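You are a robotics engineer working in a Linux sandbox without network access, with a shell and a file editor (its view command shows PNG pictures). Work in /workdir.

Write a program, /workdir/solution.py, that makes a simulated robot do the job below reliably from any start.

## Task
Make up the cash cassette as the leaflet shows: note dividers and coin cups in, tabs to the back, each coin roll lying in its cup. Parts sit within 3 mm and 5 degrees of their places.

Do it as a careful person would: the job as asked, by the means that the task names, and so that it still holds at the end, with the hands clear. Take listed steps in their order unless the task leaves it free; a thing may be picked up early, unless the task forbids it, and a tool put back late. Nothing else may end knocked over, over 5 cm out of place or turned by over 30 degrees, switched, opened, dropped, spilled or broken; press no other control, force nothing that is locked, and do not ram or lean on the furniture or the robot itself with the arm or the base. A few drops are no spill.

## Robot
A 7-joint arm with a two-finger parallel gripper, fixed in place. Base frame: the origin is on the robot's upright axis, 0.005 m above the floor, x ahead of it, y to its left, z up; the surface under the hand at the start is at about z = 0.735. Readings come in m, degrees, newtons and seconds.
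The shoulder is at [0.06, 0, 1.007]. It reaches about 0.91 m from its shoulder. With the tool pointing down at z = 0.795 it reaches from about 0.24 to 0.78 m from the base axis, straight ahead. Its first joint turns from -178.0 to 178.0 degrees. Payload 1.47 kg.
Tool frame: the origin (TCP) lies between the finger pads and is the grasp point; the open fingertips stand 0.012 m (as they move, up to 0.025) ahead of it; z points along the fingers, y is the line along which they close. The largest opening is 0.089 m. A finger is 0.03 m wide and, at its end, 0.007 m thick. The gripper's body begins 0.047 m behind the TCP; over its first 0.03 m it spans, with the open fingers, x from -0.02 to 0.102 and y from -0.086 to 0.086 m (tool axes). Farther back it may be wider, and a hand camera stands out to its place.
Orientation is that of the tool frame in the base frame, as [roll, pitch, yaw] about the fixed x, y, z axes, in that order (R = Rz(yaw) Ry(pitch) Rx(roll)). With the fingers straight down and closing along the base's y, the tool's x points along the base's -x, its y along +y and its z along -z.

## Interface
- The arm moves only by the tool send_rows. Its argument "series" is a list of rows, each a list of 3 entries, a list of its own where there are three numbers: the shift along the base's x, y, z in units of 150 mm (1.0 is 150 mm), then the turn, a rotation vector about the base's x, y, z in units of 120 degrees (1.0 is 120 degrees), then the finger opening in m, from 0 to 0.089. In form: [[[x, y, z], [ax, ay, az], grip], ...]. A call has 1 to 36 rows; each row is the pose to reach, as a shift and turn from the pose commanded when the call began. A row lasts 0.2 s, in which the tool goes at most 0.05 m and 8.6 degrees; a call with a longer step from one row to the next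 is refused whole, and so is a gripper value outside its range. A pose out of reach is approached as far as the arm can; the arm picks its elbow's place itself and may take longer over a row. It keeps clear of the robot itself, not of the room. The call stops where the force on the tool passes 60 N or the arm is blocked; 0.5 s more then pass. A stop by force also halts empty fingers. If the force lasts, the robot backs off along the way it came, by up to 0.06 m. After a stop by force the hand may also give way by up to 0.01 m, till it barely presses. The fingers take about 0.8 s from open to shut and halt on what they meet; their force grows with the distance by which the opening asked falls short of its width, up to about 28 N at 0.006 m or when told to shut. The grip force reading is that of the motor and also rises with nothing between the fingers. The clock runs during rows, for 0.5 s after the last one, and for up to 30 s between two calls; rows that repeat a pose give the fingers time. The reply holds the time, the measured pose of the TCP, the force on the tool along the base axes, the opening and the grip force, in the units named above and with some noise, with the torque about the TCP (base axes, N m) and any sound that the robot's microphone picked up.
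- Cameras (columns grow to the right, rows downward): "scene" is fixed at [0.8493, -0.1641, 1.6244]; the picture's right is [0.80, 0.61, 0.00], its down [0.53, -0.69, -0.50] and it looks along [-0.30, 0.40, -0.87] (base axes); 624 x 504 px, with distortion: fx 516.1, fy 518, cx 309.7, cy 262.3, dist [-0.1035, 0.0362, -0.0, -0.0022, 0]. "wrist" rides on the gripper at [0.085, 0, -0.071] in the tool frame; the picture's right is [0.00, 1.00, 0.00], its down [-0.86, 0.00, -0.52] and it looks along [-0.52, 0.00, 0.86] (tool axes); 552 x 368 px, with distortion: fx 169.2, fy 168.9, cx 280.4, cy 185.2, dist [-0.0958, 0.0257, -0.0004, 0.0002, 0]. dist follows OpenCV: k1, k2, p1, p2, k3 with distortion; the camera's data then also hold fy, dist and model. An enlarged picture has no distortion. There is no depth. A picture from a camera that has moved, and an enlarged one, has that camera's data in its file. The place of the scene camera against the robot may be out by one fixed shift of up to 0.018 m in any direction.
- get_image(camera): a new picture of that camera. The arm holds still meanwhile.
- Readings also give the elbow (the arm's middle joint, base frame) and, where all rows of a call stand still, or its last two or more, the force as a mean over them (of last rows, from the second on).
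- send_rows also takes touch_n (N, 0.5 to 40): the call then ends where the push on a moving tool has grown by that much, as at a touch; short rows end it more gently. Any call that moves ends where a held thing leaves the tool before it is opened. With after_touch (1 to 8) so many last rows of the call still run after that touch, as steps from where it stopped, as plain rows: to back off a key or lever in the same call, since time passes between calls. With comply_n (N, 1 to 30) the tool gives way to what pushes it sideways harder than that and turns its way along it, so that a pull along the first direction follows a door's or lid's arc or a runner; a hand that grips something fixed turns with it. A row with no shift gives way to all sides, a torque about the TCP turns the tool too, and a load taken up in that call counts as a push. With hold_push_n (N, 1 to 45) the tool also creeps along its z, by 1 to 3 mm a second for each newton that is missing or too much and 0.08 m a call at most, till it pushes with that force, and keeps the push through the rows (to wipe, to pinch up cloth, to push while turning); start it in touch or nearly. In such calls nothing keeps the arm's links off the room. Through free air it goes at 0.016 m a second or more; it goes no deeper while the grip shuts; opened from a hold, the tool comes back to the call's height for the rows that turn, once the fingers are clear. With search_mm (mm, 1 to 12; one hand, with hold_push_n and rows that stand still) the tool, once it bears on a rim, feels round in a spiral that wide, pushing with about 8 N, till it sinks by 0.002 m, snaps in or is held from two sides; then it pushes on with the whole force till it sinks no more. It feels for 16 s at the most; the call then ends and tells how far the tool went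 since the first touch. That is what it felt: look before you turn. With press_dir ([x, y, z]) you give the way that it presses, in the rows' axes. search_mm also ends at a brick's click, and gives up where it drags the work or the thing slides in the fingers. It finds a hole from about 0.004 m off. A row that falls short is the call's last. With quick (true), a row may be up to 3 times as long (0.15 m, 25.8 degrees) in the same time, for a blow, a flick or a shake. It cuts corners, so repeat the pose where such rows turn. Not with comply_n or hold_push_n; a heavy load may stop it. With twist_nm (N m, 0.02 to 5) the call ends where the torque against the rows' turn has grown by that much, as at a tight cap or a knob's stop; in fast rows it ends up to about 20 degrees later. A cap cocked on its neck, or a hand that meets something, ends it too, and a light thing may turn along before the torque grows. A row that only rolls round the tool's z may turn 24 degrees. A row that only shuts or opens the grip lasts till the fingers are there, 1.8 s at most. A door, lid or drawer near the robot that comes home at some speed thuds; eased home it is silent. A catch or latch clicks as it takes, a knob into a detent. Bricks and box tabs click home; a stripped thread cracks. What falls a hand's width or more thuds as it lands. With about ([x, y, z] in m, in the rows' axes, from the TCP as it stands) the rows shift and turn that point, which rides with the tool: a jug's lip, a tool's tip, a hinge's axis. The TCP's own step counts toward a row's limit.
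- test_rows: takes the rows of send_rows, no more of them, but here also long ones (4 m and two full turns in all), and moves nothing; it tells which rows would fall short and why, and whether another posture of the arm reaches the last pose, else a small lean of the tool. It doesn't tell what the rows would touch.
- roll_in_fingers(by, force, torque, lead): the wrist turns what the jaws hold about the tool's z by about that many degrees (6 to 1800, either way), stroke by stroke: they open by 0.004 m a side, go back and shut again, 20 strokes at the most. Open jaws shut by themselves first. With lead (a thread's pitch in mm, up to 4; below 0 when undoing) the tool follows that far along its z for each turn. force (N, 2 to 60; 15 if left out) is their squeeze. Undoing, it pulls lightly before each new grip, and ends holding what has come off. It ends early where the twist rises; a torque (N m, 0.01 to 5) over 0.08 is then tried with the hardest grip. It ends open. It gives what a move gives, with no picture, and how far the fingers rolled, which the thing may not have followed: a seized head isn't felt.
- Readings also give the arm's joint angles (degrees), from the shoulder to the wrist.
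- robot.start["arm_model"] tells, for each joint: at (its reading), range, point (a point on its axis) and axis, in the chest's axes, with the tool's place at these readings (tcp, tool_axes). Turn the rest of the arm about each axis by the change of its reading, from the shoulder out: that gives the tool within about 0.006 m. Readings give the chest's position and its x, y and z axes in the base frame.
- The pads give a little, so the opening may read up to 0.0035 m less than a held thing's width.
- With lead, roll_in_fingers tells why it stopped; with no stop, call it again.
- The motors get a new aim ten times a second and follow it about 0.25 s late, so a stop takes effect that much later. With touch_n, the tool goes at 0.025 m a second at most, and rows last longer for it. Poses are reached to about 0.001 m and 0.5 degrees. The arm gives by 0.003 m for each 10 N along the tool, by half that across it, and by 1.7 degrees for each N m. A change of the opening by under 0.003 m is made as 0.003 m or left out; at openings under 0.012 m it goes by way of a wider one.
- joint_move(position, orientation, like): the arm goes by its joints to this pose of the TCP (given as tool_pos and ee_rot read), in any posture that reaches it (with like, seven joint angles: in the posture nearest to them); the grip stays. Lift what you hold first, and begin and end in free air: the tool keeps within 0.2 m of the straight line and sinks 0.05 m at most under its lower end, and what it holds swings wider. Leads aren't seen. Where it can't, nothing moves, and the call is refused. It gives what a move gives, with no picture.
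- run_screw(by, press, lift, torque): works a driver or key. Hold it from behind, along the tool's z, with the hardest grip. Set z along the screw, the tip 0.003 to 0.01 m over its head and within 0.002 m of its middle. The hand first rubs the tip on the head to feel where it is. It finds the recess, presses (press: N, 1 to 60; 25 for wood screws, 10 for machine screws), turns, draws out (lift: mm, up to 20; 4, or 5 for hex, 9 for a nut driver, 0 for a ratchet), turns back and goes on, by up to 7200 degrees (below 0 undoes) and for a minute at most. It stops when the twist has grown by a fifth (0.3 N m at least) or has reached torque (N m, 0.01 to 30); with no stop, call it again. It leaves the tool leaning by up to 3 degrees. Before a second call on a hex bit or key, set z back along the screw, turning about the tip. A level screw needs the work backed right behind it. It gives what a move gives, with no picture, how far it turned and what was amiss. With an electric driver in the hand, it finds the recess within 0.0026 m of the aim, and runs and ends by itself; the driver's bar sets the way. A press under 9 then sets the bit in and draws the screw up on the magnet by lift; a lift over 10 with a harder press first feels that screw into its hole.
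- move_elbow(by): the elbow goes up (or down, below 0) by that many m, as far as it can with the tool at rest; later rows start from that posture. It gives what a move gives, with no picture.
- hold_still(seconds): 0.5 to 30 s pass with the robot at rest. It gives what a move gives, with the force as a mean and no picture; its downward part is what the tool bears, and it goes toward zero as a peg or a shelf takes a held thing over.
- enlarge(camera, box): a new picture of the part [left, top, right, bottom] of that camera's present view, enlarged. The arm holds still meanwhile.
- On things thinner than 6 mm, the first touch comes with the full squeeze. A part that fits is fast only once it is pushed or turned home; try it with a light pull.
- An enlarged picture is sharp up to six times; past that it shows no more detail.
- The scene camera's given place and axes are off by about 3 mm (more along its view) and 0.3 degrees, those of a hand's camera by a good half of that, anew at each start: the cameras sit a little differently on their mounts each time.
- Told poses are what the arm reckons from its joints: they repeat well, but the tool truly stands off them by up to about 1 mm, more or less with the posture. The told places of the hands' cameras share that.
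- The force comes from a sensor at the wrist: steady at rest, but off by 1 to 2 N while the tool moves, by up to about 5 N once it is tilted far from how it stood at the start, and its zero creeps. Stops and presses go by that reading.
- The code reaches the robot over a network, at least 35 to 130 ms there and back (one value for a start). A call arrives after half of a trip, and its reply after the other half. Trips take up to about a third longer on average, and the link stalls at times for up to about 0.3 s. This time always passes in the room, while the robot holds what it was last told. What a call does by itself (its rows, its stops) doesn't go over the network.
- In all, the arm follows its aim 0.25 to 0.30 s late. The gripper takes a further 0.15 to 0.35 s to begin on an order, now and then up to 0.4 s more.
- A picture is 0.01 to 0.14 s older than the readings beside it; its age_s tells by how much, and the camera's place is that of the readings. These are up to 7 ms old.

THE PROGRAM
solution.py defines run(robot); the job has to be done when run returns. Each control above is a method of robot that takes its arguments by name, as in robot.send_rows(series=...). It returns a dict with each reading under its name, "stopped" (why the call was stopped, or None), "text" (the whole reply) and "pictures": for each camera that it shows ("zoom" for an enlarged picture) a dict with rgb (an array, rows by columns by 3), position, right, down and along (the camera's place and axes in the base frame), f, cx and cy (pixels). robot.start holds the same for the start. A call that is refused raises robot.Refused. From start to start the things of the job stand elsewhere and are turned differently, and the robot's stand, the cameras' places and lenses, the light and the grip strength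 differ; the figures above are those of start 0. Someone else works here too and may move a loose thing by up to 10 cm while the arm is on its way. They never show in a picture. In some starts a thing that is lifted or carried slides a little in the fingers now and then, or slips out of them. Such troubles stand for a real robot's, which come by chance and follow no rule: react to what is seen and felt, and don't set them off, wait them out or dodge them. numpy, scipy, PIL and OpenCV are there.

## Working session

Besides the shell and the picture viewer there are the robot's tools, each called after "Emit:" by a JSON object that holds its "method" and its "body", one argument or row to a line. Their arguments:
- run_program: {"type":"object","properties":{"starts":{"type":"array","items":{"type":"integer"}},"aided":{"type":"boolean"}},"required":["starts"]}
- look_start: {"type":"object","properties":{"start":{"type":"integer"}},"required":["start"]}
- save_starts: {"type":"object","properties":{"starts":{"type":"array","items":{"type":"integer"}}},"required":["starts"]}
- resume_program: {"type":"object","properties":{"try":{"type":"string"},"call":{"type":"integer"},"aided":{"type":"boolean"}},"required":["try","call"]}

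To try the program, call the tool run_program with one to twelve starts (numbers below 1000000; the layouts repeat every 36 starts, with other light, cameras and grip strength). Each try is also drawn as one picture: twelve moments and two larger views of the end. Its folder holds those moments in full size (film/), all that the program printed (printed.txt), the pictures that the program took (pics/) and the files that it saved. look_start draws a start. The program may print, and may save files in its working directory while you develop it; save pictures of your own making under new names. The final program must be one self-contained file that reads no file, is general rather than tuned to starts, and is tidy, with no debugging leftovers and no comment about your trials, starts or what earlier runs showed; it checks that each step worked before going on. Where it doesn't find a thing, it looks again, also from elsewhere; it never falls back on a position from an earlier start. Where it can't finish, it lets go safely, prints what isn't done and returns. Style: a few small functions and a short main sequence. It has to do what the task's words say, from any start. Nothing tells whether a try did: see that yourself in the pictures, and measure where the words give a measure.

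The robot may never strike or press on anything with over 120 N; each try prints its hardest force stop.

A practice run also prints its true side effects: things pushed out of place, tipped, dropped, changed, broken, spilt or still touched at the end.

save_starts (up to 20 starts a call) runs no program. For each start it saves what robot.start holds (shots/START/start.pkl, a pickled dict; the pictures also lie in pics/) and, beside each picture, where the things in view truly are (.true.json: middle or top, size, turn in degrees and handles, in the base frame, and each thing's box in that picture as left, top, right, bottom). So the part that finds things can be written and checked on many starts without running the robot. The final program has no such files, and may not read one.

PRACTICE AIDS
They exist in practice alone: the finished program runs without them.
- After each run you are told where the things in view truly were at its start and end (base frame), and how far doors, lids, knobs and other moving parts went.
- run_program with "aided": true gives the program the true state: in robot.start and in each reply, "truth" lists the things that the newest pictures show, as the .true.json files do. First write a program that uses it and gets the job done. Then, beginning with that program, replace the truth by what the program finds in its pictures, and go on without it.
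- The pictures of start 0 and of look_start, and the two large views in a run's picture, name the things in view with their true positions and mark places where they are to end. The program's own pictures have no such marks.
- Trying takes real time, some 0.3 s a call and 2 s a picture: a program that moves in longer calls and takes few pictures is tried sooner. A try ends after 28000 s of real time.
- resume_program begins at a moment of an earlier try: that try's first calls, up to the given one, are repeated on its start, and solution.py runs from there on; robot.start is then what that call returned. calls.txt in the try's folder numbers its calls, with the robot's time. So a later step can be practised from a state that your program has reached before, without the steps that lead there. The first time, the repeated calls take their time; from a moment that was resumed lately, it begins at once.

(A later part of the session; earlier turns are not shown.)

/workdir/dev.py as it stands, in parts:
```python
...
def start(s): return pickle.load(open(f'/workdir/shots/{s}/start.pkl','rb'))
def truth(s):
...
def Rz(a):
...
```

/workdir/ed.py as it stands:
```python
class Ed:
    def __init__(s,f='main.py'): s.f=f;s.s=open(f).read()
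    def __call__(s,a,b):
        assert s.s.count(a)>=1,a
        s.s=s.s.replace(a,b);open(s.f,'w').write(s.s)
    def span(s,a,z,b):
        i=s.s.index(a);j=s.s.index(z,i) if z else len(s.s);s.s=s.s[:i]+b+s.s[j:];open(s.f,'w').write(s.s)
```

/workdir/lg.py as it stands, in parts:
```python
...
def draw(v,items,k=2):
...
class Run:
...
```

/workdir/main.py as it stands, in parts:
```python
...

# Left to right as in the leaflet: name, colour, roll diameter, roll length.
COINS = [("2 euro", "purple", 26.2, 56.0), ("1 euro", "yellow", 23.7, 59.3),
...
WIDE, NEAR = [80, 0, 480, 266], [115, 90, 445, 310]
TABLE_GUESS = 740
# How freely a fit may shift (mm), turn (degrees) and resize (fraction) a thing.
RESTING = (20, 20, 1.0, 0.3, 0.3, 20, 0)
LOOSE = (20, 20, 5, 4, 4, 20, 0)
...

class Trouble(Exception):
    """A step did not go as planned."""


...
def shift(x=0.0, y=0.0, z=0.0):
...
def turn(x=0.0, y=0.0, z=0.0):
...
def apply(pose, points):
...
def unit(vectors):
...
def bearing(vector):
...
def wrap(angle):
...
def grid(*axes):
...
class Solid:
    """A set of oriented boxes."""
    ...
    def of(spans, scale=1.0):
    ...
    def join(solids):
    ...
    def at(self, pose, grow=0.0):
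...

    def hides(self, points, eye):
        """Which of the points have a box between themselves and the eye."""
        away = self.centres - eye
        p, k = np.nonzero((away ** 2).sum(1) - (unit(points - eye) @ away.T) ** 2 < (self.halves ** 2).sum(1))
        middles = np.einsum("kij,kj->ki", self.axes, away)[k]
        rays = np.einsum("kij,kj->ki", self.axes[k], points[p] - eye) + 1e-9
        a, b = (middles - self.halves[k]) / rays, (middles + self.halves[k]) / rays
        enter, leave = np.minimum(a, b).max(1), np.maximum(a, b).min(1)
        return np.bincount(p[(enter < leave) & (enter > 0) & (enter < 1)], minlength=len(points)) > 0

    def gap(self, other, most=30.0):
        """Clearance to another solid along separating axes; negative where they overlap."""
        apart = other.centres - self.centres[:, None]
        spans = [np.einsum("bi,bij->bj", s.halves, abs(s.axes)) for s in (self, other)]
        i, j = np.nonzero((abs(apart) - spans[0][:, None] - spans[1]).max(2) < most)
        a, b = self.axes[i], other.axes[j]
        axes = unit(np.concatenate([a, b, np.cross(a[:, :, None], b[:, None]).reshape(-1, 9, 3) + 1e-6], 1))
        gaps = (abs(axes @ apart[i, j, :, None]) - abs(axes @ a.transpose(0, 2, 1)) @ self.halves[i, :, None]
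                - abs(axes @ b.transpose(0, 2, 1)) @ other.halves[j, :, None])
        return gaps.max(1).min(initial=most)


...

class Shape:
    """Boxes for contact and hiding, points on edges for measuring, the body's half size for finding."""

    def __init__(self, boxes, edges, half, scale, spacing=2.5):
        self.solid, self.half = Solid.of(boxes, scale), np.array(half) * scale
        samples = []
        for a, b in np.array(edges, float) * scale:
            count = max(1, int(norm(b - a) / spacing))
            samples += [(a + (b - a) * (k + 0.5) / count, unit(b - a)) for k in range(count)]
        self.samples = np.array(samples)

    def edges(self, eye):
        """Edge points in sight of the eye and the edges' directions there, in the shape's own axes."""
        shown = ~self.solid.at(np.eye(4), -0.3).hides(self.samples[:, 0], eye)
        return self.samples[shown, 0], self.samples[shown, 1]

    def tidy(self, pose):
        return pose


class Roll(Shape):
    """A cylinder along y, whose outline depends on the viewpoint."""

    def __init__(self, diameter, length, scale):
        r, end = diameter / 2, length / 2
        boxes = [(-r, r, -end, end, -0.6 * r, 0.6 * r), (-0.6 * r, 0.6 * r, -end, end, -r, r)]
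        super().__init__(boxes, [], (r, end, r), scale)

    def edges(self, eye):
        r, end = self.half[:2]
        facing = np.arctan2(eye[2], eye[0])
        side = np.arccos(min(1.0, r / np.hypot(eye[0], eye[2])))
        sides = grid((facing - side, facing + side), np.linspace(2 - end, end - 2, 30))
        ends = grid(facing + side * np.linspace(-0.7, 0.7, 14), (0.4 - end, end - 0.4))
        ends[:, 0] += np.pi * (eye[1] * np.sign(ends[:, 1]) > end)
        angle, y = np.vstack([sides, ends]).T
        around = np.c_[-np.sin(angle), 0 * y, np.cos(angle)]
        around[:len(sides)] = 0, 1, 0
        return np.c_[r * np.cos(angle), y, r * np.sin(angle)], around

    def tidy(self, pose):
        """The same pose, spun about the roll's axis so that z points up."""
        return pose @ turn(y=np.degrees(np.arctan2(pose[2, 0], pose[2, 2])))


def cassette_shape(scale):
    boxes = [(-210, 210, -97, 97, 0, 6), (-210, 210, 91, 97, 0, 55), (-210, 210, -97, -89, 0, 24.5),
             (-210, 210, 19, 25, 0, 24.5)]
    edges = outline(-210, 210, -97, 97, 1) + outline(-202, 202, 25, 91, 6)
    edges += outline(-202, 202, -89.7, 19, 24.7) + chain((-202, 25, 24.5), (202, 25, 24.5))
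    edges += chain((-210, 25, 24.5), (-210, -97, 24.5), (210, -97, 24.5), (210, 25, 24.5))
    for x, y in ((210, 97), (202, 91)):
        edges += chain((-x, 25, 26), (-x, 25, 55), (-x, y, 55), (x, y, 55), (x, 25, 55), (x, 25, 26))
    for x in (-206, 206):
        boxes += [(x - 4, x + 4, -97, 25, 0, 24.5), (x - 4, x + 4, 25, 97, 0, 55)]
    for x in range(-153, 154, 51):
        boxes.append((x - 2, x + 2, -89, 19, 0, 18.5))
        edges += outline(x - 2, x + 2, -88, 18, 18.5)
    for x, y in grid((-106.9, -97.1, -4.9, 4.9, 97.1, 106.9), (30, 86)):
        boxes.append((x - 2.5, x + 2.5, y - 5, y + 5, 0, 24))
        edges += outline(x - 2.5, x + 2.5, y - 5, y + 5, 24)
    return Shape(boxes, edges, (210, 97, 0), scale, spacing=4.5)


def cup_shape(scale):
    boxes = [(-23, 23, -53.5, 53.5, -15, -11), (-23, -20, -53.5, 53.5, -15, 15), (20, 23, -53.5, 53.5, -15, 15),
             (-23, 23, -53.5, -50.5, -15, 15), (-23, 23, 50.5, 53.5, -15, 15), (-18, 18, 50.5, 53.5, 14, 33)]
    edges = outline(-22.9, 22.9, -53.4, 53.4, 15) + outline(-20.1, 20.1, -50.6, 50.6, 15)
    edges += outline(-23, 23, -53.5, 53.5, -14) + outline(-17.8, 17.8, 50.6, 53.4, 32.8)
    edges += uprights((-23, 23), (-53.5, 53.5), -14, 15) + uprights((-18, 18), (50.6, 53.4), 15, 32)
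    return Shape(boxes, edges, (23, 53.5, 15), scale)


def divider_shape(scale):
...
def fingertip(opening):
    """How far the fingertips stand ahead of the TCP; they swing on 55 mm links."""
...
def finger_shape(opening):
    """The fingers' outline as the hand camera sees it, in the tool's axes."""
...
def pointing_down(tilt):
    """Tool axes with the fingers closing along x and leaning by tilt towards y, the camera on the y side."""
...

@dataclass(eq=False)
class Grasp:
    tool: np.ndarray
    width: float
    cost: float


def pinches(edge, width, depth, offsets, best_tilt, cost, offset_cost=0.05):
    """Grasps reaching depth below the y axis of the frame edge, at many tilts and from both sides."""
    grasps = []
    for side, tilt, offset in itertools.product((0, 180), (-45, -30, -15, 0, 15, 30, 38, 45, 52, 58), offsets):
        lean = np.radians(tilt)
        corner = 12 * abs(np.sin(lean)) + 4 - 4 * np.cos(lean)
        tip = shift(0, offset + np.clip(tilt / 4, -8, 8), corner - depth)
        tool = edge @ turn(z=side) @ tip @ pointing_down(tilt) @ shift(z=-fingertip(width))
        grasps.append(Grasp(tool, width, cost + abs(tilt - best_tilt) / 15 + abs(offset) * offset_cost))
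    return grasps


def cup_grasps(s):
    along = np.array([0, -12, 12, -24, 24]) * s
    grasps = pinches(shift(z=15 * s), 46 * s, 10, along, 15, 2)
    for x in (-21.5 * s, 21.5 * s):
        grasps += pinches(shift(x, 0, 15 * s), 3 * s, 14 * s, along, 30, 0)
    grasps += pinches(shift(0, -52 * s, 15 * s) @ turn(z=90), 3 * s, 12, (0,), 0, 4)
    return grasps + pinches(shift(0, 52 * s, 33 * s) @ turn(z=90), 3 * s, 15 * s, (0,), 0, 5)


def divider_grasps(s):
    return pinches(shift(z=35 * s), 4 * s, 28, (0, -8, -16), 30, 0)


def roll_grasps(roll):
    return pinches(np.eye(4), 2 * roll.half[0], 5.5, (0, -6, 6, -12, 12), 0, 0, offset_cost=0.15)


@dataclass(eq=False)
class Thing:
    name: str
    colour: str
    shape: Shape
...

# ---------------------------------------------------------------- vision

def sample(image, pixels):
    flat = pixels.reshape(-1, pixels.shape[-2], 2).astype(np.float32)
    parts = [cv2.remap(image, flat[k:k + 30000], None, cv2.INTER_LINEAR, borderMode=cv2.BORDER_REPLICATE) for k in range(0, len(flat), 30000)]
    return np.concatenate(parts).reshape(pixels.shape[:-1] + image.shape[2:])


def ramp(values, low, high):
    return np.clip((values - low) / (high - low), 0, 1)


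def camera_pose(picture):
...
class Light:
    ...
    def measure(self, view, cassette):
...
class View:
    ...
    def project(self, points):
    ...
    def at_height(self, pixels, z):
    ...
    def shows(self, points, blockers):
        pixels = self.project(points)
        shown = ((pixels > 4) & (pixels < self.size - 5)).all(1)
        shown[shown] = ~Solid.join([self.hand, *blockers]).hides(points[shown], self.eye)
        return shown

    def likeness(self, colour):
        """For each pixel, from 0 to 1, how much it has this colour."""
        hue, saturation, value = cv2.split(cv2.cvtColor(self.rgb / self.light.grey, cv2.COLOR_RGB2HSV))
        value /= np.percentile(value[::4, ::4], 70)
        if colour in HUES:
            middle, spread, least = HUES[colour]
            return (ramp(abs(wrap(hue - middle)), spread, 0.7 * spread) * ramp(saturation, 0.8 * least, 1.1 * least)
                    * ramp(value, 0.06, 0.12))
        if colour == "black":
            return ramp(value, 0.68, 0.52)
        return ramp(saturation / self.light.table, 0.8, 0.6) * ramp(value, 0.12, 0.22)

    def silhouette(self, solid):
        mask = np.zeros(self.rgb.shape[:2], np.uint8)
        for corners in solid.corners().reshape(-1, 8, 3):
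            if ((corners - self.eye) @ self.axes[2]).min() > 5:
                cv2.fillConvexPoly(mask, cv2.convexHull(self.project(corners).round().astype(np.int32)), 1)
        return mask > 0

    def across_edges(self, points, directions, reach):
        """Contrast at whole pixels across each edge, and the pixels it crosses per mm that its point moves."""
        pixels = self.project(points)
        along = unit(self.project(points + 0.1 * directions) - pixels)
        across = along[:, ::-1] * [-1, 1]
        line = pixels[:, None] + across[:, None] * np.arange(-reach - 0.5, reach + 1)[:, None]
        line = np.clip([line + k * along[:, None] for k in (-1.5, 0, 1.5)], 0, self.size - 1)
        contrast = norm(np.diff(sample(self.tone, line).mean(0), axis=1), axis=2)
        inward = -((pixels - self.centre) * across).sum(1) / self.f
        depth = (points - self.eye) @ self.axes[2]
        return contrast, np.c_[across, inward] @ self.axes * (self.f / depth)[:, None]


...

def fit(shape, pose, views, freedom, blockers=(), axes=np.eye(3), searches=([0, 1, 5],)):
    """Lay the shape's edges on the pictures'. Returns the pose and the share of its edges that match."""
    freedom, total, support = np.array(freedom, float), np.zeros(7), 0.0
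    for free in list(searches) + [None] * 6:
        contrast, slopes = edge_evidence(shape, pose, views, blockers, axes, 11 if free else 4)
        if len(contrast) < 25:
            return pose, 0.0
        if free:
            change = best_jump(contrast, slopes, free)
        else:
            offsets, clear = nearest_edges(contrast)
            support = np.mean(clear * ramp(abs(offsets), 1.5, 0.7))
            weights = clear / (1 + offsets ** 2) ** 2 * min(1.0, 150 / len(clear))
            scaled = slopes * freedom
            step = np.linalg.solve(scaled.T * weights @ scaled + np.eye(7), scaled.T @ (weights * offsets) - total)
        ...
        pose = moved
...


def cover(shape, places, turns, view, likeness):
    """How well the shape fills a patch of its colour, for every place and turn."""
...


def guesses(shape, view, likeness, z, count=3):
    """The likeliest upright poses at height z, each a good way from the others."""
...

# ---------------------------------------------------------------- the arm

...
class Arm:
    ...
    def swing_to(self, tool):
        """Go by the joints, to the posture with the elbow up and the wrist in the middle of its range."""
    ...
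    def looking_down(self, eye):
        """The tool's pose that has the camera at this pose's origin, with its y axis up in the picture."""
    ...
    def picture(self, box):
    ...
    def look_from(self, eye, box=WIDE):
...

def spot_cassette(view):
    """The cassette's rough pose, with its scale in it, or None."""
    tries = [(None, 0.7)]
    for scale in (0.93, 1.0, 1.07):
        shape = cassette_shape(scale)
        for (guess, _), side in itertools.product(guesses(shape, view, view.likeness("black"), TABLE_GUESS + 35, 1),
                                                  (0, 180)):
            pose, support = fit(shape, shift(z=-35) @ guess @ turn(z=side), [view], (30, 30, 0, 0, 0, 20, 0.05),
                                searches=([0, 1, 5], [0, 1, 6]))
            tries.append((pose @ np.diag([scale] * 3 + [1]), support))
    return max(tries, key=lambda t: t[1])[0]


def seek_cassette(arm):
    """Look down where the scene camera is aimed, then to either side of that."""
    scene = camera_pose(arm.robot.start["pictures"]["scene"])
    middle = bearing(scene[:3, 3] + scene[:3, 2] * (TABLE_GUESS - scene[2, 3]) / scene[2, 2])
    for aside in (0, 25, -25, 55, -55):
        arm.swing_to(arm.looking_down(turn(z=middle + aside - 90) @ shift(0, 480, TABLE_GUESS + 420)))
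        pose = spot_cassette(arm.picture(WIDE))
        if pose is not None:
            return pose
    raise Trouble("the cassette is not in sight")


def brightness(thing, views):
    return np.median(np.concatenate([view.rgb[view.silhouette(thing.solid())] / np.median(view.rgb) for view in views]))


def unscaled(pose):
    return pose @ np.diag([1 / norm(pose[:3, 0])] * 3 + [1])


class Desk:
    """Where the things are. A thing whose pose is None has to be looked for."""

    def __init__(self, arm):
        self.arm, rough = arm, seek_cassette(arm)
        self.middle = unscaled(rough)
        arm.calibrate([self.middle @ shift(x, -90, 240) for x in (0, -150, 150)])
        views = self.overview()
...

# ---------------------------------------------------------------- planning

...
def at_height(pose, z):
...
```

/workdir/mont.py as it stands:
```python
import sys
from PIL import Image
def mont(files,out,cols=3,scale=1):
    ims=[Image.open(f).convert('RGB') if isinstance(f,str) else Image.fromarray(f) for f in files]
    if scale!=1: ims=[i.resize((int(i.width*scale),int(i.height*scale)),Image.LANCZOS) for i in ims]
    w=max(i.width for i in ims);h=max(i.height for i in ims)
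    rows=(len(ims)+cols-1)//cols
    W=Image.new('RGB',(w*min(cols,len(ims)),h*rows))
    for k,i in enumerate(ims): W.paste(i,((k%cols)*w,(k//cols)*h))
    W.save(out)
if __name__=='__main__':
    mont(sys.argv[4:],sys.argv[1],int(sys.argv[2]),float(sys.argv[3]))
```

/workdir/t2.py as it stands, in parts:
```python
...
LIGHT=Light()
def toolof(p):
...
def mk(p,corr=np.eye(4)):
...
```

View /workdir/v/a.png

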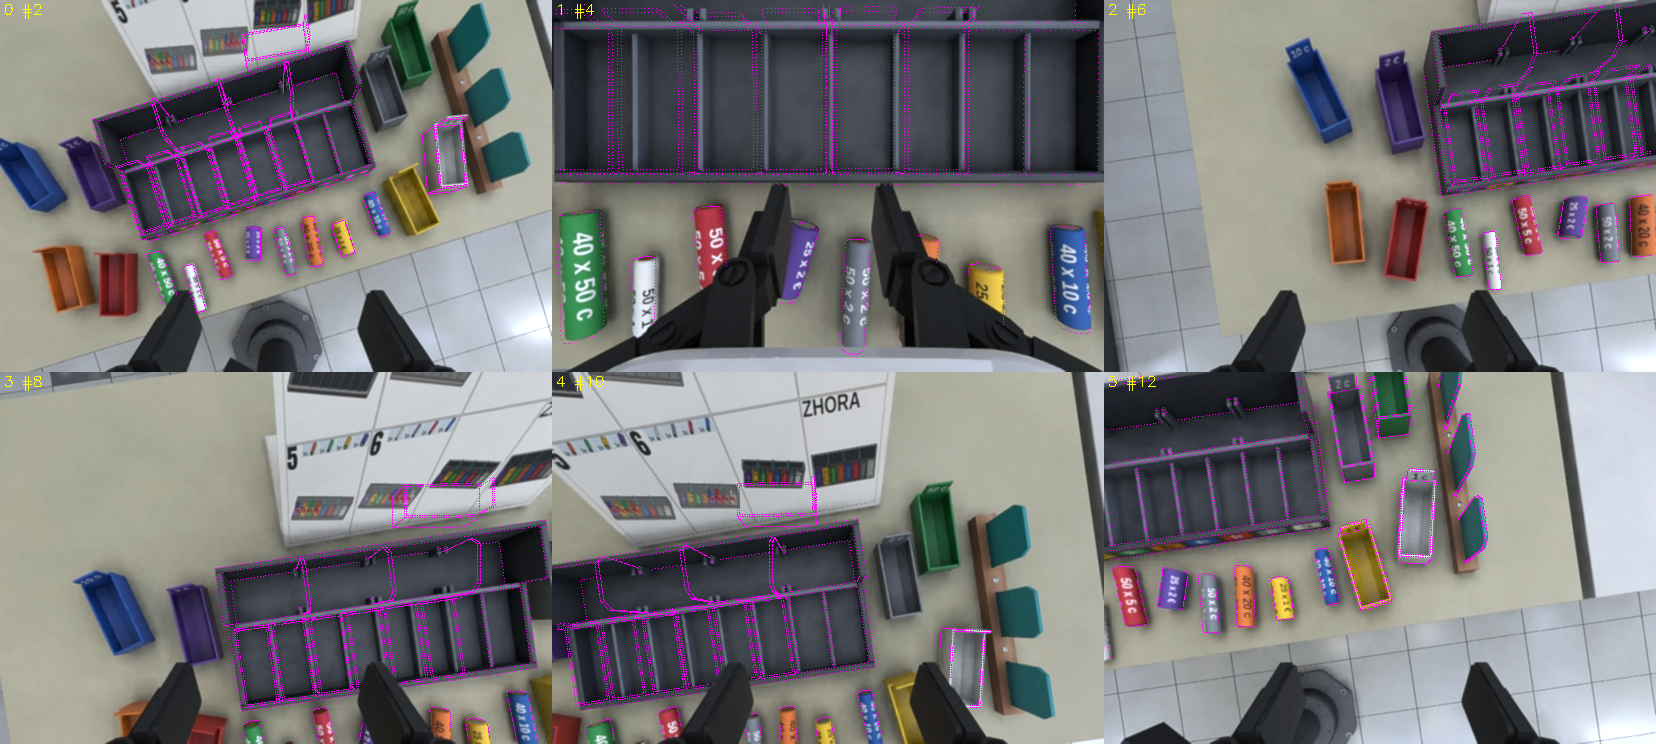

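```bash
cd /workdir && for f in runs/00[89]*/printed.txt; do if grep -q "left the tool" $f; then echo $f; grep -B4 -A1 "stopped.*left the tool\|g=.*left the" $f | grep "#" | grep -v PIC | cut -c1-150; fi; done; cat col.py | head -30
```

```text
runs/008_start37/printed.txt
  #27 send_rows n=1 T t=53.2 p=[854.9  49.  858.6] F=[-0.4, -0.3, 0.0] M=[0.05, -0.07, 0.0] g=20.1 q=[  1  67  -8  39  35  58 -63] 
  #28 send_rows n=9 T t=55.7 p=[855.1  48.9 818.8] F=[0.1, 0.1, 0.2] M=[-0.02, 0.01, 0.0] g=20.1 q=[  1  70  -6  40  35  54 -65] 
  #29 send_rows n=1  t=57.1 p=[855.1  48.9 818.9] F=[-0.1, 0.2, -0.1] M=[-0.01, -0.03, 0.0] g=4.2 q=[  1  70  -6  40  35  54 -65] 
  #30 send_rows n=15  t=59.3 p=[821.8 103.3 886.2] F=[-0.1, -0.1, -0.1] M=[0.02, -0.02, 0.01] g=0.0 q=[  7  52  -7  61  35  49 -63] stopped in row 5: 
runs/009_start43/printed.txt
  #88 send_rows n=2  t=141.2 p=[254.1 671.4 871. ] F=[0.7, -0.3, 0.2] M=[0.02, 0.09, 0.06] g=14.7 q=[ 75  34  -1  98 -18  20  29] 
  #89 send_rows n=17 T t=145.2 p=[253.7 671.6 790.6] F=[0.3, -0.6, 0.1] M=[0.07, 0.05, 0.05] g=14.7 q=[ 77  43  -4  98 -20  11  33] 
  #90 send_rows n=1  t=146.6 p=[253.8 671.6 790.7] F=[0.3, -0.4, 0.1] M=[0.1, 0.02, 0.06] g=3.2 q=[ 77  43  -4  98 -20  11  33] 
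  #92 send_rows n=7  t=148.6 p=[276.1 577.  866.5] F=[0.4, -0.2, 0.4] M=[-0.01, 0.05, 0.03] g=0.0 q=[ 74  21  -6 119 -22  11  34] stopped in row 6: th
runs/009_start48/printed.txt
  #40 send_rows n=2  t=73.8 p=[ 820.3 -167.   861.9] F=[-0.3, 0.4, -0.6] M=[-0.02, -0.14, -0.04] g=20.0 q=[-17  59  -1  52  30  52 -65] 
  #41 send_rows n=11 T t=77.5 p=[ 820.2 -168.1  811. ] F=[-0.4, 0.2, -0.8] M=[0.0, -0.15, -0.03] g=20.0 q=[-18  63   0  53  30  48 -68] 
  #42 send_rows n=1  t=78.9 p=[ 820.2 -168.1  810.8] F=[-0.5, 0.2, -0.6] M=[0.0, -0.16, -0.03] g=4.0 q=[-18  63   0  53  30  48 -68] 
  #44 send_rows n=15  t=80.8 p=[ 805.9 -117.1  876.7] F=[-0.2, 0.3, -0.6] M=[0.0, -0.12, -0.05] g=0.0 q=[-14  49   0  68  30  45 -63] stopped in row 5
from dev import *
np.set_printoptions(precision=2,suppress=True,linewidth=200)
cal=pickle.load(open('v/cal.pkl','rb'))
def pix(p,c,size,yaw,k=.7):
    C=np.array([[x,y,z] for x in(-k,k) for y in(-k,k) for z in(-.3,.1)])*size/2@Rz(yaw).T+c
    m=np.zeros(p['rgb'].shape[:2],np.uint8);a=proj(p,C)
    if a.min()<0 or a[:,0].max()>550 or a[:,1].max()>290: return None
    cv2.fillConvexPoly(m,cv2.convexHull(a.astype(np.int32)),1);return p['rgb'][m>0].astype(np.float32)
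S={}
for f in cal:
    L=pickle.load(open(f,'rb'));T={t['name']:t for t in L[0]['truth']};c=T['cash cassette']
    ref=pix(L[1],np.array(c['centre']),np.array(c['size']),c['yaw']).mean(0)
    body=L[0]['rgb'][325:360,220:340].reshape(-1,3).mean(0)
    print(f[5:16],ref,ref/ref.mean(),body,body/body.mean(),end=' ')
    for p in L[2:4]:
        tb=np.median(pix(p,np.array(c['centre'])+Rz(c['yaw'])@[0,-.125,-.03],np.array([.1,.02,0]),c['yaw']),0)/ref*ref.mean()
        hsv=lambda x:cv2.cvtColor(np.float32(x).reshape(1,-1,3),cv2.COLOR_RGB2HSV)[0]
        print(hsv(tb)[0],end='')
        for n,t in T.items():
            x=pix(p,np.array(t['centre']),np.array(t['size']),t['yaw'])
            if x is None: continue
            h=np.median(hsv(x/ref*ref.mean()),0) if 'five' not in n else hsv(np.median(x/ref*ref.mean(),0))[0]
            if h[0]>330:h[0]-=360
            S.setdefault(n,[]).append([h[0],h[1],h[2]/tb.mean(),h[2]/ref.mean()])
    print()
for n in sorted(S): a=np.array(S[n]);print(n.ljust(24),a.min(0),np.median(a,0),a.max(0))
```

```bash
cd /workdir && python3 - <<'E'
import dev,numpy as np
np.set_printoptions(precision=0,suppress=True,linewidth=200)
from collections import defaultdict
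D=defaultdict(list)
for s in range(36):
    T=dev.truth(s);c=T['cash cassette']
    if s==0: print(c, list(T))
    for n,t in T.items():
        d=(np.array(t['centre'])-c['centre'])*1000
        b=np.degrees(np.arctan2(c['centre'][1],c['centre'][0]))
        y=c['yaw'];y=y-180*round((y-(b-90))/180)
        D[n].append(dev.Rz(y).T@d)
for n,v in D.items(): v=np.array(v);print(n,len(v),v.min(0),v.max(0))
E
```

```text
{'name': 'cash cassette', 'centre': [0.585, 0.375, 0.764], 'size': [0.425, 0.196, 0.057], 'yaw': -45.0, 'tilt': 0, 'foot_top_z': [0.735, 0.792], 'box': [302, 86, 554, 273]} ['cash cassette', 'two euro coin cup', 'two euro coin roll', 'one euro coin cup', 'one euro coin roll', 'fifty cent coin cup', 'fifty cent coin roll', 'twenty cent coin cup', 'twenty cent coin roll', 'ten cent coin cup', 'ten cent coin roll', 'five cent coin cup', 'five cent coin roll', 'two cent coin cup', 'two cent coin roll', 'one cent coin cup']
cash cassette 36 [0. 0. 0.] [0. 0. 0.]
two euro coin cup 36 [-294.   -1.   -5.] [-243.  117.   -3.]
two euro coin roll 36 [ -62. -260.  -16.] [   8. -149.  -14.]
one euro coin cup 36 [ 244. -247.   -5.] [302. -98.  -3.]
one euro coin roll 36 [ 107. -264.  -17.] [ 175. -136.  -15.]
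fifty cent coin cup 36 [294. -47.  -5.] [405. 129.  -3.]
fifty cent coin roll 36 [-243. -251.  -17.] [-145. -161.  -14.]
twenty cent coin cup 36 [-403. -228.   -5.] [-317.  -65.   -3.]
twenty cent coin roll 36 [  57. -254.  -18.] [ 115. -156.  -15.]
ten cent coin cup 36 [-411.  -64.   -5.] [-291.  177.   -3.]
ten cent coin roll 36 [ 158. -256.  -19.] [ 245. -144.  -16.]
five cent coin cup 36 [-305. -218.   -5.] [-240.  -39.   -3.]
five cent coin roll 36 [-122. -254.  -18.] [ -24. -169.  -16.]
two cent coin cup 36 [246. -48.  -5.] [305.  83.  -3.]
two cent coin roll 36 [ -20. -248.  -20.] [  73. -148.  -17.]
one cent coin cup 36 [ 324. -242.   -5.] [403. -50.  -3.]
```

```bash
cd /workdir && cp main.py main_v1.py && python3 - <<'E'
from ed import Ed
rep=Ed()
rep.span('# Left to right as in the leaflet','class Trouble','''# Left to right as in the leaflet: name, colour, rank by shade within that colour, roll diameter, roll length.
# The warm shades run red, orange, yellow; the plain ones grey, white.
COINS = [("2 euro", "purple", 0, 26.2, 56.0), ("1 euro", "warm", 2, 23.7, 59.3),
         ("50 cent", "green", 0, 24.7, 96.2), ("20 cent", "warm", 1, 22.7, 86.6),
         ("10 cent", "blue", 0, 20.2, 78.2), ("5 cent", "warm", 0, 21.7, 84.5),
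         ("2 cent", "plain", 0, 19.2, 84.5), ("1 cent", "plain", 1, 16.7, 84.5)]
# Hue, its spread and the least saturation.
HUES = {"purple": (266, 26, 0.22), "warm": (21, 44, 0.47), "green": (126, 27, 0.25),
        "blue": (217, 22, 0.28), "teal": (176, 23, 0.25)}
SHOULDER = np.array([60.0, 0.0, 1007.0])
CAMERA_TILT = 31
WIDE, NEAR = [80, 0, 480, 266], [115, 90, 445, 310]
TABLE_GUESS = 740
# How freely a fit may shift (mm), turn (degrees) and resize (fraction) a thing.
RESTING = (20, 20, 0.1, 0.02, 0.02, 20, 0)
LOOSE = (20, 20, 5, 4, 4, 20, 0)
HELD = (5, 0.15, 5, 0.2, 5, 0.2, 0)
EDGE_ON = (0, 0.15, 0, 0.2, 0, 0.2, 0)
UNSIZED = (30, 30, 15, 0, 0, 20, 0.05)
# Sets of three pose values over which a fit may jump before it settles.
ALONG_TABLE, OFF_TABLE = [0, 1, 5], [2, 3, 4]
# Scores of a fit that is acceptable and of one that is beyond doubt.
FAIR, SURE = 0.3, 0.55


''')
rep.span('    def hides(self, points, eye):','    def gap(self','''    def depth(self, points, eye):
        """Where the sight line to each point first meets a box: 0 is at the eye, 1 at the point."""
        away = self.centres - eye
        p, k = np.nonzero((away ** 2).sum(1) - (unit(points - eye) @ away.T) ** 2 < (self.halves ** 2).sum(1))
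        middles = np.einsum("kij,kj->ki", self.axes, away)[k]
        rays = np.einsum("kij,kj->ki", self.axes[k], points[p] - eye) + 1e-9
        a, b = (middles - self.halves[k]) / rays, (middles + self.halves[k]) / rays
        enter, leave = np.minimum(a, b).max(1), np.maximum(a, b).min(1)
        met, first = (enter < leave) & (enter > 0), np.full(len(points), np.inf)
        np.minimum.at(first, p[met], enter[met])
        return first

''')
rep.span('class Shape:','class Roll','''class Shape:
    """Boxes for contact and hiding, points on edges for measuring, the body's half size for finding,
    and the changes of pose after which it looks much the same."""

    def __init__(self, boxes, edges, half, scale, spacing=2.5, middle=0, lookalikes=()):
        self.solid, self.half = Solid.of(boxes, scale).at(shift(z=-middle * scale)), np.array(half) * scale
        self.lookalikes, samples = [np.eye(4), *lookalikes], []
        for a, b in (np.reshape(edges, (-1, 2, 3)) - [0, 0, middle]) * scale:
            count = max(1, int(norm(b - a) / spacing))
            samples += [(a + (b - a) * (k + 0.5) / count, unit(b - a)) for k in range(count)]
        self.samples = np.array(samples)

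    def edges(self, eye):
        """Edge points in sight of the eye and the edges' directions there, in the shape's own axes."""
        shown = self.solid.at(np.eye(4), -0.3).depth(self.samples[:, 0], eye) > 1
        return self.samples[shown, 0], self.samples[shown, 1]

    def tidy(self, pose):
        return pose


''')
rep("super().__init__(boxes, [], (r, end, r), scale)","super().__init__(boxes, [], (r, end, r), scale, lookalikes=[shift(y=-14), shift(y=14)])")
rep("return Shape(boxes, edges, (210, 97, 0), scale, spacing=4.5)","""lookalikes = [shift(x * scale) @ turn(z=side) for x, side in grid((0, -51, 51), (0, 180))[1:]]
    return Shape(boxes, edges, (210, 97, 0), scale, spacing=4.5, middle=CASSETTE_MIDDLE, lookalikes=lookalikes)""")
rep("TABLE_GUESS = 740\n","TABLE_GUESS = 740\nCASSETTE_MIDDLE = 30\n")
rep("return Shape(boxes, edges, (23, 53.5, 15), scale)","return Shape(boxes, edges, (23, 53.5, 15), scale, lookalikes=[turn(z=180)])")
rep.span('@dataclass(eq=False)\nclass Grasp','# ---------------------------------------------------------------- vision','''@dataclass(eq=False)
class Grasp:
    tool: np.ndarray
    width: float
    cost: float
    edge_on: bool = False


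def pinches(edge, width, depth, offsets, best_tilt, cost, offset_cost=0.05, edge_on=False):
    """Grasps reaching depth below the y axis of the frame edge, at many tilts and from both sides."""
    grasps = []
    for side, tilt, offset in itertools.product((0, 180), (-45, -30, -15, 0, 15, 30, 38, 45, 52, 58), offsets):
        lean = np.radians(tilt)
        corner = 12 * abs(np.sin(lean)) + 4 - 4 * np.cos(lean)
        tip = shift(0, offset + np.clip(tilt / 4, -8, 8), corner - depth)
        tool = edge @ turn(z=side) @ tip @ pointing_down(tilt) @ shift(z=-fingertip(width))
        grasps.append(Grasp(tool, width, cost + abs(tilt - best_tilt) / 15 + abs(offset) * offset_cost, edge_on))
    return grasps


def cup_grasps(s):
    """Round the body, or by a side wall, the front wall or the tab."""
    along = np.array([0, -12, 12, -24, 24]) * s
    grasps = pinches(shift(z=15 * s), 46 * s, 10, along, 15, 2)
    for x in (-21.5 * s, 21.5 * s):
        grasps += pinches(shift(x, 0, 15 * s), 3 * s, 14 * s, along, 30, 0)
    grasps += pinches(shift(0, -52 * s, 15 * s) @ turn(z=90), 3 * s, 12, (0,), 0, 4)
    return grasps + pinches(shift(0, 52 * s, 33 * s) @ turn(z=90), 3 * s, 15 * s, (0, -8, 8), 0, 5)


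def divider_grasps(s):
    """By the faces, best from the top; or by the side edges, for one that lies flat."""
    grasps = pinches(shift(z=35 * s), 4 * s, 28, (0, -8, -16), 30, 0, edge_on=True)
    for angle in (90, 180, 270):
        grasps += pinches(turn(x=angle) @ shift(z=33 * s), 4 * s, 26, (0, -14, 14), 30, 5, edge_on=True)
    for face in (-90, 90):
        grasps += pinches(turn(y=face) @ turn(z=90), 64 * s, 1.5, (0, -12, 12), 45, 8)
    return grasps


def roll_grasps(roll):
    return pinches(np.eye(4), 2 * roll.half[0], 5.5, (0, -6, 6, -12, 12), 0, 0, offset_cost=0.15)


@dataclass(eq=False)
class Thing:
    """rest is its middle's height over the table, seats are its right poses in the cassette's axes,
    stands are poses where it can be put down. Unless it is found, pose is only where it was last."""
    name: str
    colour: str
    shape: Shape
    rest: float
    seats: list = ()
    grasps: list = ()
    shade: int = 0
    stands: list = ()
    pose: np.ndarray = None
    found: bool = False

    def solid(self, grow=0.0):
        return self.shape.solid.at(self.pose, grow)

    def resembles(self, other):
        return HUES.get(self.colour) == HUES.get(other.colour)


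def make_parts(s):
    """The dividers, cups and rolls at scale s, each in the leaflet's order."""
    def seats(x, y, z, sides=(0, 180)):
        return [shift(x * s, y * s, (z - CASSETTE_MIDDLE) * s) @ turn(z=side) for side in sides]

    plate, cup = (divider_shape(s), 39 * s), (cup_shape(s), 15 * s)
    on_plate, on_cup, cups, rolls = divider_grasps(s), cup_grasps(s), [], []
    dividers = [Thing(f"note divider {k + 1}", "teal", *plate, seats(102 * (k - 1), 58, 41), on_plate) for k in range(3)]
    for k, (name, colour, shade, diameter, length) in enumerate(COINS):
        x, roll = 51 * (k - 3.5), Roll(diameter, length, s)
        cups.append(Thing(f"{name} cup", colour, *cup, seats(x, -35, 21, sides=(0,)), on_cup, shade))
        rolls.append(Thing(f"{name} roll", colour, roll, roll.half[0], seats(x, -35, 10 + diameter / 2),
                           roll_grasps(roll), shade))
    return dividers, cups, rolls


''')
rep.span('def sample(image','def ramp','''def sample(image, pixels):
    """The image's values at these pixels, interpolated."""
    flat = pixels.reshape(-1, pixels.shape[-2], 2).astype(np.float32)
    parts = [cv2.remap(image, flat[k:k + 30000], None, cv2.INTER_LINEAR, borderMode=cv2.BORDER_REPLICATE)
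             for k in range(0, len(flat), 30000)]
    return np.concatenate(parts).reshape(pixels.shape[:-1] + image.shape[2:])


''')
rep("shown[shown] = ~Solid.join([self.hand, *blockers]).hides(points[shown], self.eye)","shown[shown] = Solid.join([self.hand, *blockers]).depth(points[shown], self.eye) > 1")
rep.span('    def likeness(self, colour):','    def silhouette','''    @functools.cached_property
    def hsv(self):
        hue, saturation, value = cv2.split(cv2.cvtColor(self.rgb / self.light.grey, cv2.COLOR_RGB2HSV))
        return np.array([wrap(hue), saturation, value / np.percentile(value[::4, ::4], 70)])

    def likeness(self, colour, pixels=None):
        """For these pixels or for all, from 0 to 1, how much each has this colour."""
        hue, saturation, value = self.hsv if pixels is None else self.hsv[:, pixels[:, 1], pixels[:, 0]]
        if colour in HUES:
            middle, spread, least = HUES[colour]
            return (ramp(abs(wrap(hue - middle)), spread, 0.7 * spread) * ramp(saturation, 0.8 * least, 1.1 * least)
                    * ramp(value, 0.06, 0.12))
        if colour == "black":
            return ramp(value, 0.68, 0.52)
        return ramp(saturation / self.light.table, 0.8, 0.6) * ramp(value, 0.12, 0.22)

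''')
rep("    def across_edges(self",'''    def pixels_on(self, solid):
        """At most about a thousand pixels, spread evenly over the solid."""
        mask = self.silhouette(solid)
        stride = 1 + int(np.sqrt(mask.sum() / 1200))
        return np.argwhere(mask[::stride, ::stride])[:, ::-1] * stride

    def across_edges(self''')
rep("axes=np.eye(3), searches=([0, 1, 5],)):","axes=np.eye(3), searches=()):")
rep("def cover(shape, places",'''def prominence(thing, pose, views, others):
    """How much more of the thing's colour there is within its outline than just around it."""
    inside, around = [[0]], [[0] * 30]
    for view in views:
        pixels = view.pixels_on(thing.shape.solid.at(pose, 10))
        lines, colour = view.at_height(pixels, 0), view.likeness(thing.colour, pixels)
        own = thing.shape.solid.at(pose).depth(lines, view.eye)
        front = Solid.join([view.hand] + [other.solid() for other in others]).depth(lines, view.eye)
        alike = Solid.join([view.hand] + [other.solid(1) for other in others if other.resembles(thing)])
        inside.append(colour[own < front])
        around.append(colour[np.isinf(own) & np.isinf(alike.depth(lines, view.eye))])
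    return np.concatenate(inside).mean() - np.concatenate(around).mean()


def shade_of(thing, views):
    """The hue of a warm thing, or the brightness of a plain one."""
    values = []
    for view in views:
        pixels = view.pixels_on(thing.solid())
        pixels = pixels[(view.likeness(thing.colour, pixels) > 0.5) & view.shows(view.at_height(pixels, 0), [])]
        values.append(view.hsv[0 if thing.colour in HUES else 2, pixels[:, 1], pixels[:, 0]])
    return np.median(np.concatenate(values))


def cover(shape, places''')
rep.span('def guesses(shape','# ---------------------------------------------------------------- the arm','''def upright_guesses(shape, view, likeness, z, count=3):
    """The likeliest upright poses at height z and their merits, each a good way from the others."""
    stride = max(1, round(0.08 * shape.half.max() * view.f / (view.eye[2] - z)))
    places = view.at_height(np.argwhere(cv2.blur(likeness, (5, 5))[::stride, ::stride] > 0.3)[:, ::-1] * stride, z)
    places = places[(norm(places[:, :2], axis=1) > 300) & (norm(places[:, :2], axis=1) < 1100)]
    if not len(places):
        return []
    turns, found = np.array([turn(z=angle) for angle in range(0, 180, 10)]), []
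    merit = np.vstack([cover(shape, places[k:k + 500], turns, view, likeness) for k in range(0, len(places), 500)])
    while len(found) < count and merit.max() > 0.15:
        i, j = np.unravel_index(merit.argmax(), merit.shape)
        found.append((shift(*places[i]) @ turns[j], merit[i, j]))
        merit[norm(places - places[i], axis=1) < 0.6 * shape.half.max()] = 0
    return found


def area_covered(half, places, turns, view, patch):
    """The patch summed over a box's outline, for each pair of place and turn."""
    face = grid(*[(-0.75, -0.25, 0.25, 0.75)] * 2, (-1, 1))
    points = np.vstack([np.roll(face, axis + 1, 1) for axis in range(3)]) * half
    values = sample(patch, view.project(places[:, None] + points @ turns.transpose(0, 2, 1)))
    areas = abs(np.einsum("nij,ni->nj", turns, unit(view.eye - places))) / half
    return (values.reshape(len(places), 3, -1).mean(2) * areas).sum(1)


def tumbled_guesses(shape, views, patches, near, table):
    """Poses near a place, any way up, in which the body covers the most of the patches."""
    random, count = np.random.default_rng(0), 3000
    places, turns = np.tile(near, (count, 1)), Rotation.random(count, 0).as_matrix()
    for spread in np.geomspace(1, 0.05, 12):
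        turns = Rotation.from_rotvec(random.normal(0, 0.35 * spread, (count, 3))).as_matrix() @ turns
        places = places + random.normal(0, 15 * spread, (count, 3))
        places[:, 2] = np.maximum(places[:, 2], table - 3 + abs(turns[:, 2]) @ shape.half)
        merit = sum(area_covered(shape.half, places, turns, *pair) for pair in zip(views, patches))
        best = np.argsort(-merit)[:count // 15].repeat(15)
        places, turns = places[best], turns[best]
    flips = [flip for flip in Rotation.create_group("O") if abs(abs(flip.apply(shape.half)) - shape.half).max() < 10]
    return [shift(*places[0]) @ turn(*(Rotation.from_matrix(turns[0]) * flip).as_rotvec(degrees=True)) for flip in flips]


''')
rep.span('def spot_cassette(view)','# ---------------------------------------------------------------- planning','''def spot_cassette(view):
    """The cassette's rough pose, with its scale in it, or None."""
    tries = [(None, 0.7)]
    for scale in (0.93, 1.0, 1.07):
        shape = cassette_shape(scale)
        found = upright_guesses(shape, view, view.likeness("black"), TABLE_GUESS + CASSETTE_MIDDLE, 1)
        for (guess, _), change in itertools.product(found, shape.lookalikes):
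            pose, support = fit(shape, guess @ change, [view], (30, 30, 0, 0, 0, 20, 0.05),
                                searches=(ALONG_TABLE, [0, 1, 6]))
            tries.append((pose @ np.diag([scale] * 3 + [1]), support))
    return best_of(tries)[0]


def seek_cassette(arm):
    """Look down where the scene camera is aimed, then to either side of that."""
    scene = camera_pose(arm.robot.start["pictures"]["scene"])
    middle = bearing(scene[:3, 3] + scene[:3, 2] * (TABLE_GUESS - scene[2, 3]) / scene[2, 2])
    for aside in (0, 25, -25, 55, -55):
        arm.swing_to(arm.looking_down(turn(z=middle + aside - 90) @ shift(0, 480, TABLE_GUESS + 420)))
        pose = spot_cassette(arm.picture(WIDE))
        if pose is not None:
            return pose
    raise Trouble("the cassette is not in sight")


def best_of(pairs):
    return max(pairs, key=lambda pair: pair[1])


def unscaled(pose):
    return pose @ np.diag([1 / norm(pose[:3, 0])] * 3 + [1])


def facing_out(place):
    """A level frame at this place whose y points away from the shoulder."""
    return shift(*place) @ turn(z=bearing(place - SHOULDER) - 90)


class Desk:
    """Finds the things and keeps track of them."""

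    def __init__(self, arm):
        self.arm, rough = arm, seek_cassette(arm)
        self.middle = unscaled(rough) @ shift(z=-CASSETTE_MIDDLE)
        arm.calibrate([self.middle @ shift(x, -90, 240) for x in (0, -150, 150)])
        views = self.overview()
        pose, _ = fit(cassette_shape(1.0), rough, views, UNSIZED, axes=self.middle[:3, :3],
                      searches=([1, 2, 6], ALONG_TABLE))
        self.scale, self.middle = norm(pose[:3, 0]), unscaled(pose @ shift(z=-CASSETTE_MIDDLE))
        self.table = self.middle[2, 3]
        self.cassette = Thing("cassette", "black", cassette_shape(self.scale), CASSETTE_MIDDLE * self.scale,
                              pose=unscaled(pose), found=True)
        arm.light.measure(views[1], self.cassette)
        self.dividers, self.cups, self.rolls = make_parts(self.scale)
        self.parts = self.dividers + self.cups + self.rolls
        self.find_all(self.parts, views)

    def overview(self):
        self.arm.opening = 89
        ahead = shift(*SHOULDER[:2], self.middle[2, 3]) @ turn(z=bearing(self.middle[:3, 3] - SHOULDER) - 90)
        spots = (-300, 400), (-150, 620), (170, 620), (320, 400)
        return [self.arm.look_from(ahead @ shift(x, y, 350)) for x, y in spots]

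    def others(self, thing):
        return [other for other in [self.cassette] + self.parts if other.found and other is not thing]

    def match(self, thing, pose, views, freedom, **options):
        """Fit a thing from this pose; returns its pose and a score for how well edges and colour agree."""
        others = self.others(thing)
        pose, support = fit(thing.shape, pose, views, freedom, [other.solid(0.7) for other in others], **options)
        pose = thing.shape.tidy(pose)
        return pose, support * (0.7 if thing is self.cassette else prominence(thing, pose, views, others))

    def guesses(self, thing, views):
        """Upright poses on the unexplained patches of the thing's colour, the likeliest first."""
        alike, found = [other.solid(2) for other in self.others(thing) if other.resembles(thing)], []
        for view in views:
            likeness = view.likeness(thing.colour) * ~view.silhouette(Solid.join([view.hand] + alike))
            found += upright_guesses(thing.shape, view, likeness, self.table + thing.rest)
        return [pose for pose, _ in sorted(found, key=lambda pair: -pair[1])]

    def find(self, thing, views):
        best = None, FAIR
        for guess in self.guesses(thing, views)[:8]:
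            best = best_of([best] + [self.match(thing, guess @ change, views, RESTING, searches=[ALONG_TABLE] * 2)
                                     for change in thing.shape.lookalikes])
            if best[1] > SURE:
                break
        return best

    def find_all(self, parts, views):
        for part in parts:
            part.pose = self.find(part, views)[0]
            part.found = part.pose is not None
        for kind, colour in itertools.product((self.cups, self.rolls), ("warm", "plain")):
            group = [part for part in parts if part in kind and part.colour == colour and part.found]
            poses = [part.pose for part in sorted(group, key=lambda part: shade_of(part, views))]
            for part, pose in zip(sorted(group, key=lambda part: part.shade), poses):
                part.pose = at_height(pose, self.table + part.rest)


''')
E
cat > t7.py <<'E'
from lg import *
import t2
NAMES=t2.NAMES
class FakeArm:
    def calibrate(s,e): pass
def load(f):
    a=FakeArm()
    if '007_' in f:
        L=pickle.load(open(f,'rb'));a.light=t2.LIGHT;t2.LIGHT.__init__()
        v=t2.mk(L[4]);v.hand=Solid.of([]);T=t2.toolof(L[4])
        seen,sup=fit(finger_shape(L[4]['grip']*1000),T,[v],(5,5,5,0,0,0,0),axes=v.axes.T,searches=([0,1,2],)*3)
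        corr=shift(*v.axes@(T-seen)[:3,3]);v0=t2.mk(L[1]);V=[t2.mk(L[k],corr) for k in(2,1,3)]
    else:
        R=Run(f.split('/')[1]);L=R.L;R.light.__init__();a.light=R.light;v0=R.view(0)
        k=[i for i,e in enumerate(L) if e['width']<50][0]
        while L[k]['width']<50:k+=1
        V=[R.view(i) for i in range(k,k+4)]
    main.seek_cassette=lambda arm:spot_cassette(v0);Desk.overview=lambda s:V
    T={}
    for e in L[5::-1]: T.update({t['name']:t for t in e['truth'] or []})
    return Desk(a),V,T
if __name__=='__main__':
  for f in sorted(sum([glob.glob(f'runs/{g}/log.pkl') for g in sys.argv[1:]],[])):
    t=time.time();d,V,T=load(f);t=time.time()-t
    c=T['cash cassette'];E=[];bad=[]
    for n,x in T.items():
        if 'coin' not in n: continue
        th=(d.cups if n.endswith('cup') else d.rolls)[NAMES[n.split(' coin')[0]]]
        if th.pose is not None:
            e=norm(th.pose[:2,3]-np.array(x['centre'][:2])*1000);E.append(e)
            if e>4 or (n.endswith('cup') and th.pose[:3,1]@d.middle[:3,1]<0): bad+=['BAD',n,round(e)]
    sc=lambda p,ch=np.eye(4):d.match(p,p.pose@ch,V,RESTING)[1]
    print(f[5:16],round(t),'c',round(norm(d.middle[:2,3]-np.array(c['centre'][:2])*1000)),'z',round(d.table-c['foot_top_z'][0]*1000,1),*[ '--' if p.pose is None else round(sc(p)*100) for p in d.parts],'flip',round(min(sc(p)/sc(p,turn(z=180)) for p in d.cups if p.found),2),*bad,flush=True)
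E
export OMP_NUM_THREADS=1 OPENBLAS_NUM_THREADS=1; (python3 t7.py '007*' > v/o1 2>&1 &  python3 t7.py '00[89]*' > v/o2 2>&1; wait); cat v/o1 v/o2
```

```text
007_start36 17 c 1 z -1.9 52 63 45 -- 73 61 -- -- -- 56 -- 63 89 -- 92 54 68 75 73 flip 1.21
007_start37 17 c 3 z -2.8 57 49 48 61 63 62 65 67 68 49 58 64 72 49 69 49 57 66 57 flip 1.01
007_start39 17 c 2 z -1.0 57 60 53 63 60 70 63 69 64 51 65 70 84 48 81 51 51 58 66 flip 1.0 BAD one euro coin cup 4
007_start40 17 c 1 z -1.6 52 45 45 61 66 55 64 62 60 62 50 57 83 38 85 45 49 63 61 flip 1.0 BAD one cent coin cup 4
007_start41 17 c 2 z -0.2 62 57 53 73 63 67 57 68 65 59 54 70 79 56 80 50 57 61 67 flip 1.04
007_start42 16 c 2 z -1.1 56 61 50 69 69 71 67 71 66 57 61 77 89 51 87 64 62 70 58 flip 1.02 BAD one euro coin cup 3
007_start45 18 c 2 z 0.5 61 54 52 68 68 60 62 64 63 69 68 62 91 58 90 53 60 66 85 flip 1.01
007_start49 17 c 3 z -0.2 58 54 50 68 64 67 68 66 65 61 57 76 92 53 90 66 70 63 50 flip 1.05 BAD one euro coin cup 3
007_start54 16 c 3 z -1.0 48 47 46 71 67 64 71 70 71 52 59 76 75 51 82 63 61 62 63 flip 1.06
007_start62 21 c 3 z -3.0 50 42 43 57 51 51 56 57 62 48 46 63 64 47 78 45 54 54 56 flip 1.07 BAD one euro coin cup 5 BAD two cent coin cup 4
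007_start65 16 c 2 z -0.2 53 48 41 62 79 66 59 66 64 63 64 65 89 46 87 51 60 70 60 flip 1.01
007_start70 15 c 1 z -4.2 66 64 -- -- 69 68 -- -- -- 65 50 62 79 65 88 57 61 72 85 flip 1.08
008_start37 15 c 1 z -0.6 61 60 54 70 80 64 52 66 71 62 69 63 83 55 86 54 68 57 53 flip 0.99
008_start41 18 c 1 z -0.5 66 62 65 68 72 68 53 69 68 57 60 61 83 51 79 52 56 42 55 flip 1.02 BAD twenty cent coin cup 2
008_start45 15 c 2 z 0.2 66 57 63 72 72 71 65 67 71 69 80 64 83 54 85 50 61 47 51 flip 1.01
009_start38 13 c 1 z 0.1 70 62 64 65 84 72 55 67 78 72 71 73 87 55 92 62 75 53 56 flip 1.08 BAD twenty cent coin cup 3
009_start41 19 c 1 z -0.5 62 66 63 68 71 65 52 69 71 56 58 61 79 51 79 52 55 52 55 flip 1.04 BAD twenty cent coin cup 2
009_start43 18 c 1 z -1.2 57 61 50 63 82 64 70 61 61 67 68 52 84 45 76 50 47 36 41 flip 1.01 BAD two cent coin roll 5
009_start44 16 c 1 z 0.6 61 67 64 70 87 71 57 73 68 65 76 79 84 46 90 58 75 65 53 flip 1.01 BAD twenty cent coin cup 1
009_start45 16 c 2 z 0.2 67 58 61 71 71 73 66 68 71 69 78 64 81 52 88 49 59 37 48 flip 1.02 BAD two cent coin roll 6
009_start46 15 c 2 z 1.4 60 57 53 62 79 69 65 63 69 64 62 68 68 47 92 58 63 55 63 flip 1.02
009_start47 16 c 109 z 0.2 66 64 63 44 78 69 66 76 71 56 76 71 86 64 84 65 74 61 52 flip 0.97 BAD twenty cent coin cup 3
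009_start48 16 c 1 z -1.7 58 56 47 66 78 59 77 65 63 69 70 59 66 40 84 41 65 41 65 flip 1.03 BAD twenty cent coin cup 2 BAD two cent coin roll 6
```

```bash
cd /workdir && cat > t8.py <<'E'
from t7 import *
ims=[]
for n in ['009_start47','009_start46']:
    R=Run(n);R.light.__init__();v=R.view(0)
    for scale in (0.93,1,1.07):
        shape=cassette_shape(scale);G=upright_guesses(shape,v,v.likeness('black'),770,2)
        for g,m in G: print(n,scale,g[:2,3],round(bearing(g[:3,0])),round(m,2),[round(fit(shape,g@c,[v],(30,30,0,0,0,20,.05),searches=(ALONG_TABLE,[0,1,6]))[1]*100) for c in shape.lookalikes])
    print(R.truth(0,'cassette'))
    ims+=[draw(v,[(shape,G[0][0])],1),np.dstack([v.likeness('black')*255]*3).astype(np.uint8)]
d,V,T=load('runs/007_start70/log.pkl')
ims+=[cv2.resize(draw(v,[(p.shape,p.pose) for p in d.parts+[d.cassette]],1),(552,368)) for v in (V[0],V[2])]
mont(ims,'v/a.png',2)
E
python3 t8.py
```

```text
009_start47 0.93 [750.9 189.8] 40 0.67 [45, 42, 40, 37, 37, 39]
009_start47 0.93 [661.  112.2] 40 0.66 [39, 37, 33, 34, 38, 36]
009_start47 1 [689.7 281.9] 40 0.7 [31, 38, 32, 32, 38, 37]
009_start47 1 [791.7 128.4] 40 0.63 [33, 36, 32, 34, 32, 40]
009_start47 1.07 [627.7 276.1] 120 0.76 [37, 61, 33, 68, 36, 75]
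009_start47 1.07 [738.9 123.7] 130 0.62 [34, 60, 35, 59, 32, 72]
[('cash cassette', [0.631, 0.247, 0.767], -55.0, 0, [0.738, 0.797])]
009_start46 0.93 [778.  272.1] 150 0.65 [32, 27, 31, 29, 29, 33]
009_start46 0.93 [650.2 422. ] 60 0.63 [31, 34, 34, 28, 33, 33]
009_start46 1 [573.7 486.4] 60 0.69 [29, 25, 28, 26, 31, 35]
009_start46 1 [434.5 497.4] 150 0.64 [33, 46, 38, 52, 35, 37]
009_start46 1.07 [457.2 504.7] 140 0.71 [37, 71, 52, 94, 34, 67]
009_start46 1.07 [700.5 304. ] 140 0.63 [36, 39, 31, 31, 40, 53]
[('cash cassette', [0.497, 0.454, 0.776], -36.0, 0, [0.746, 0.806])]
```

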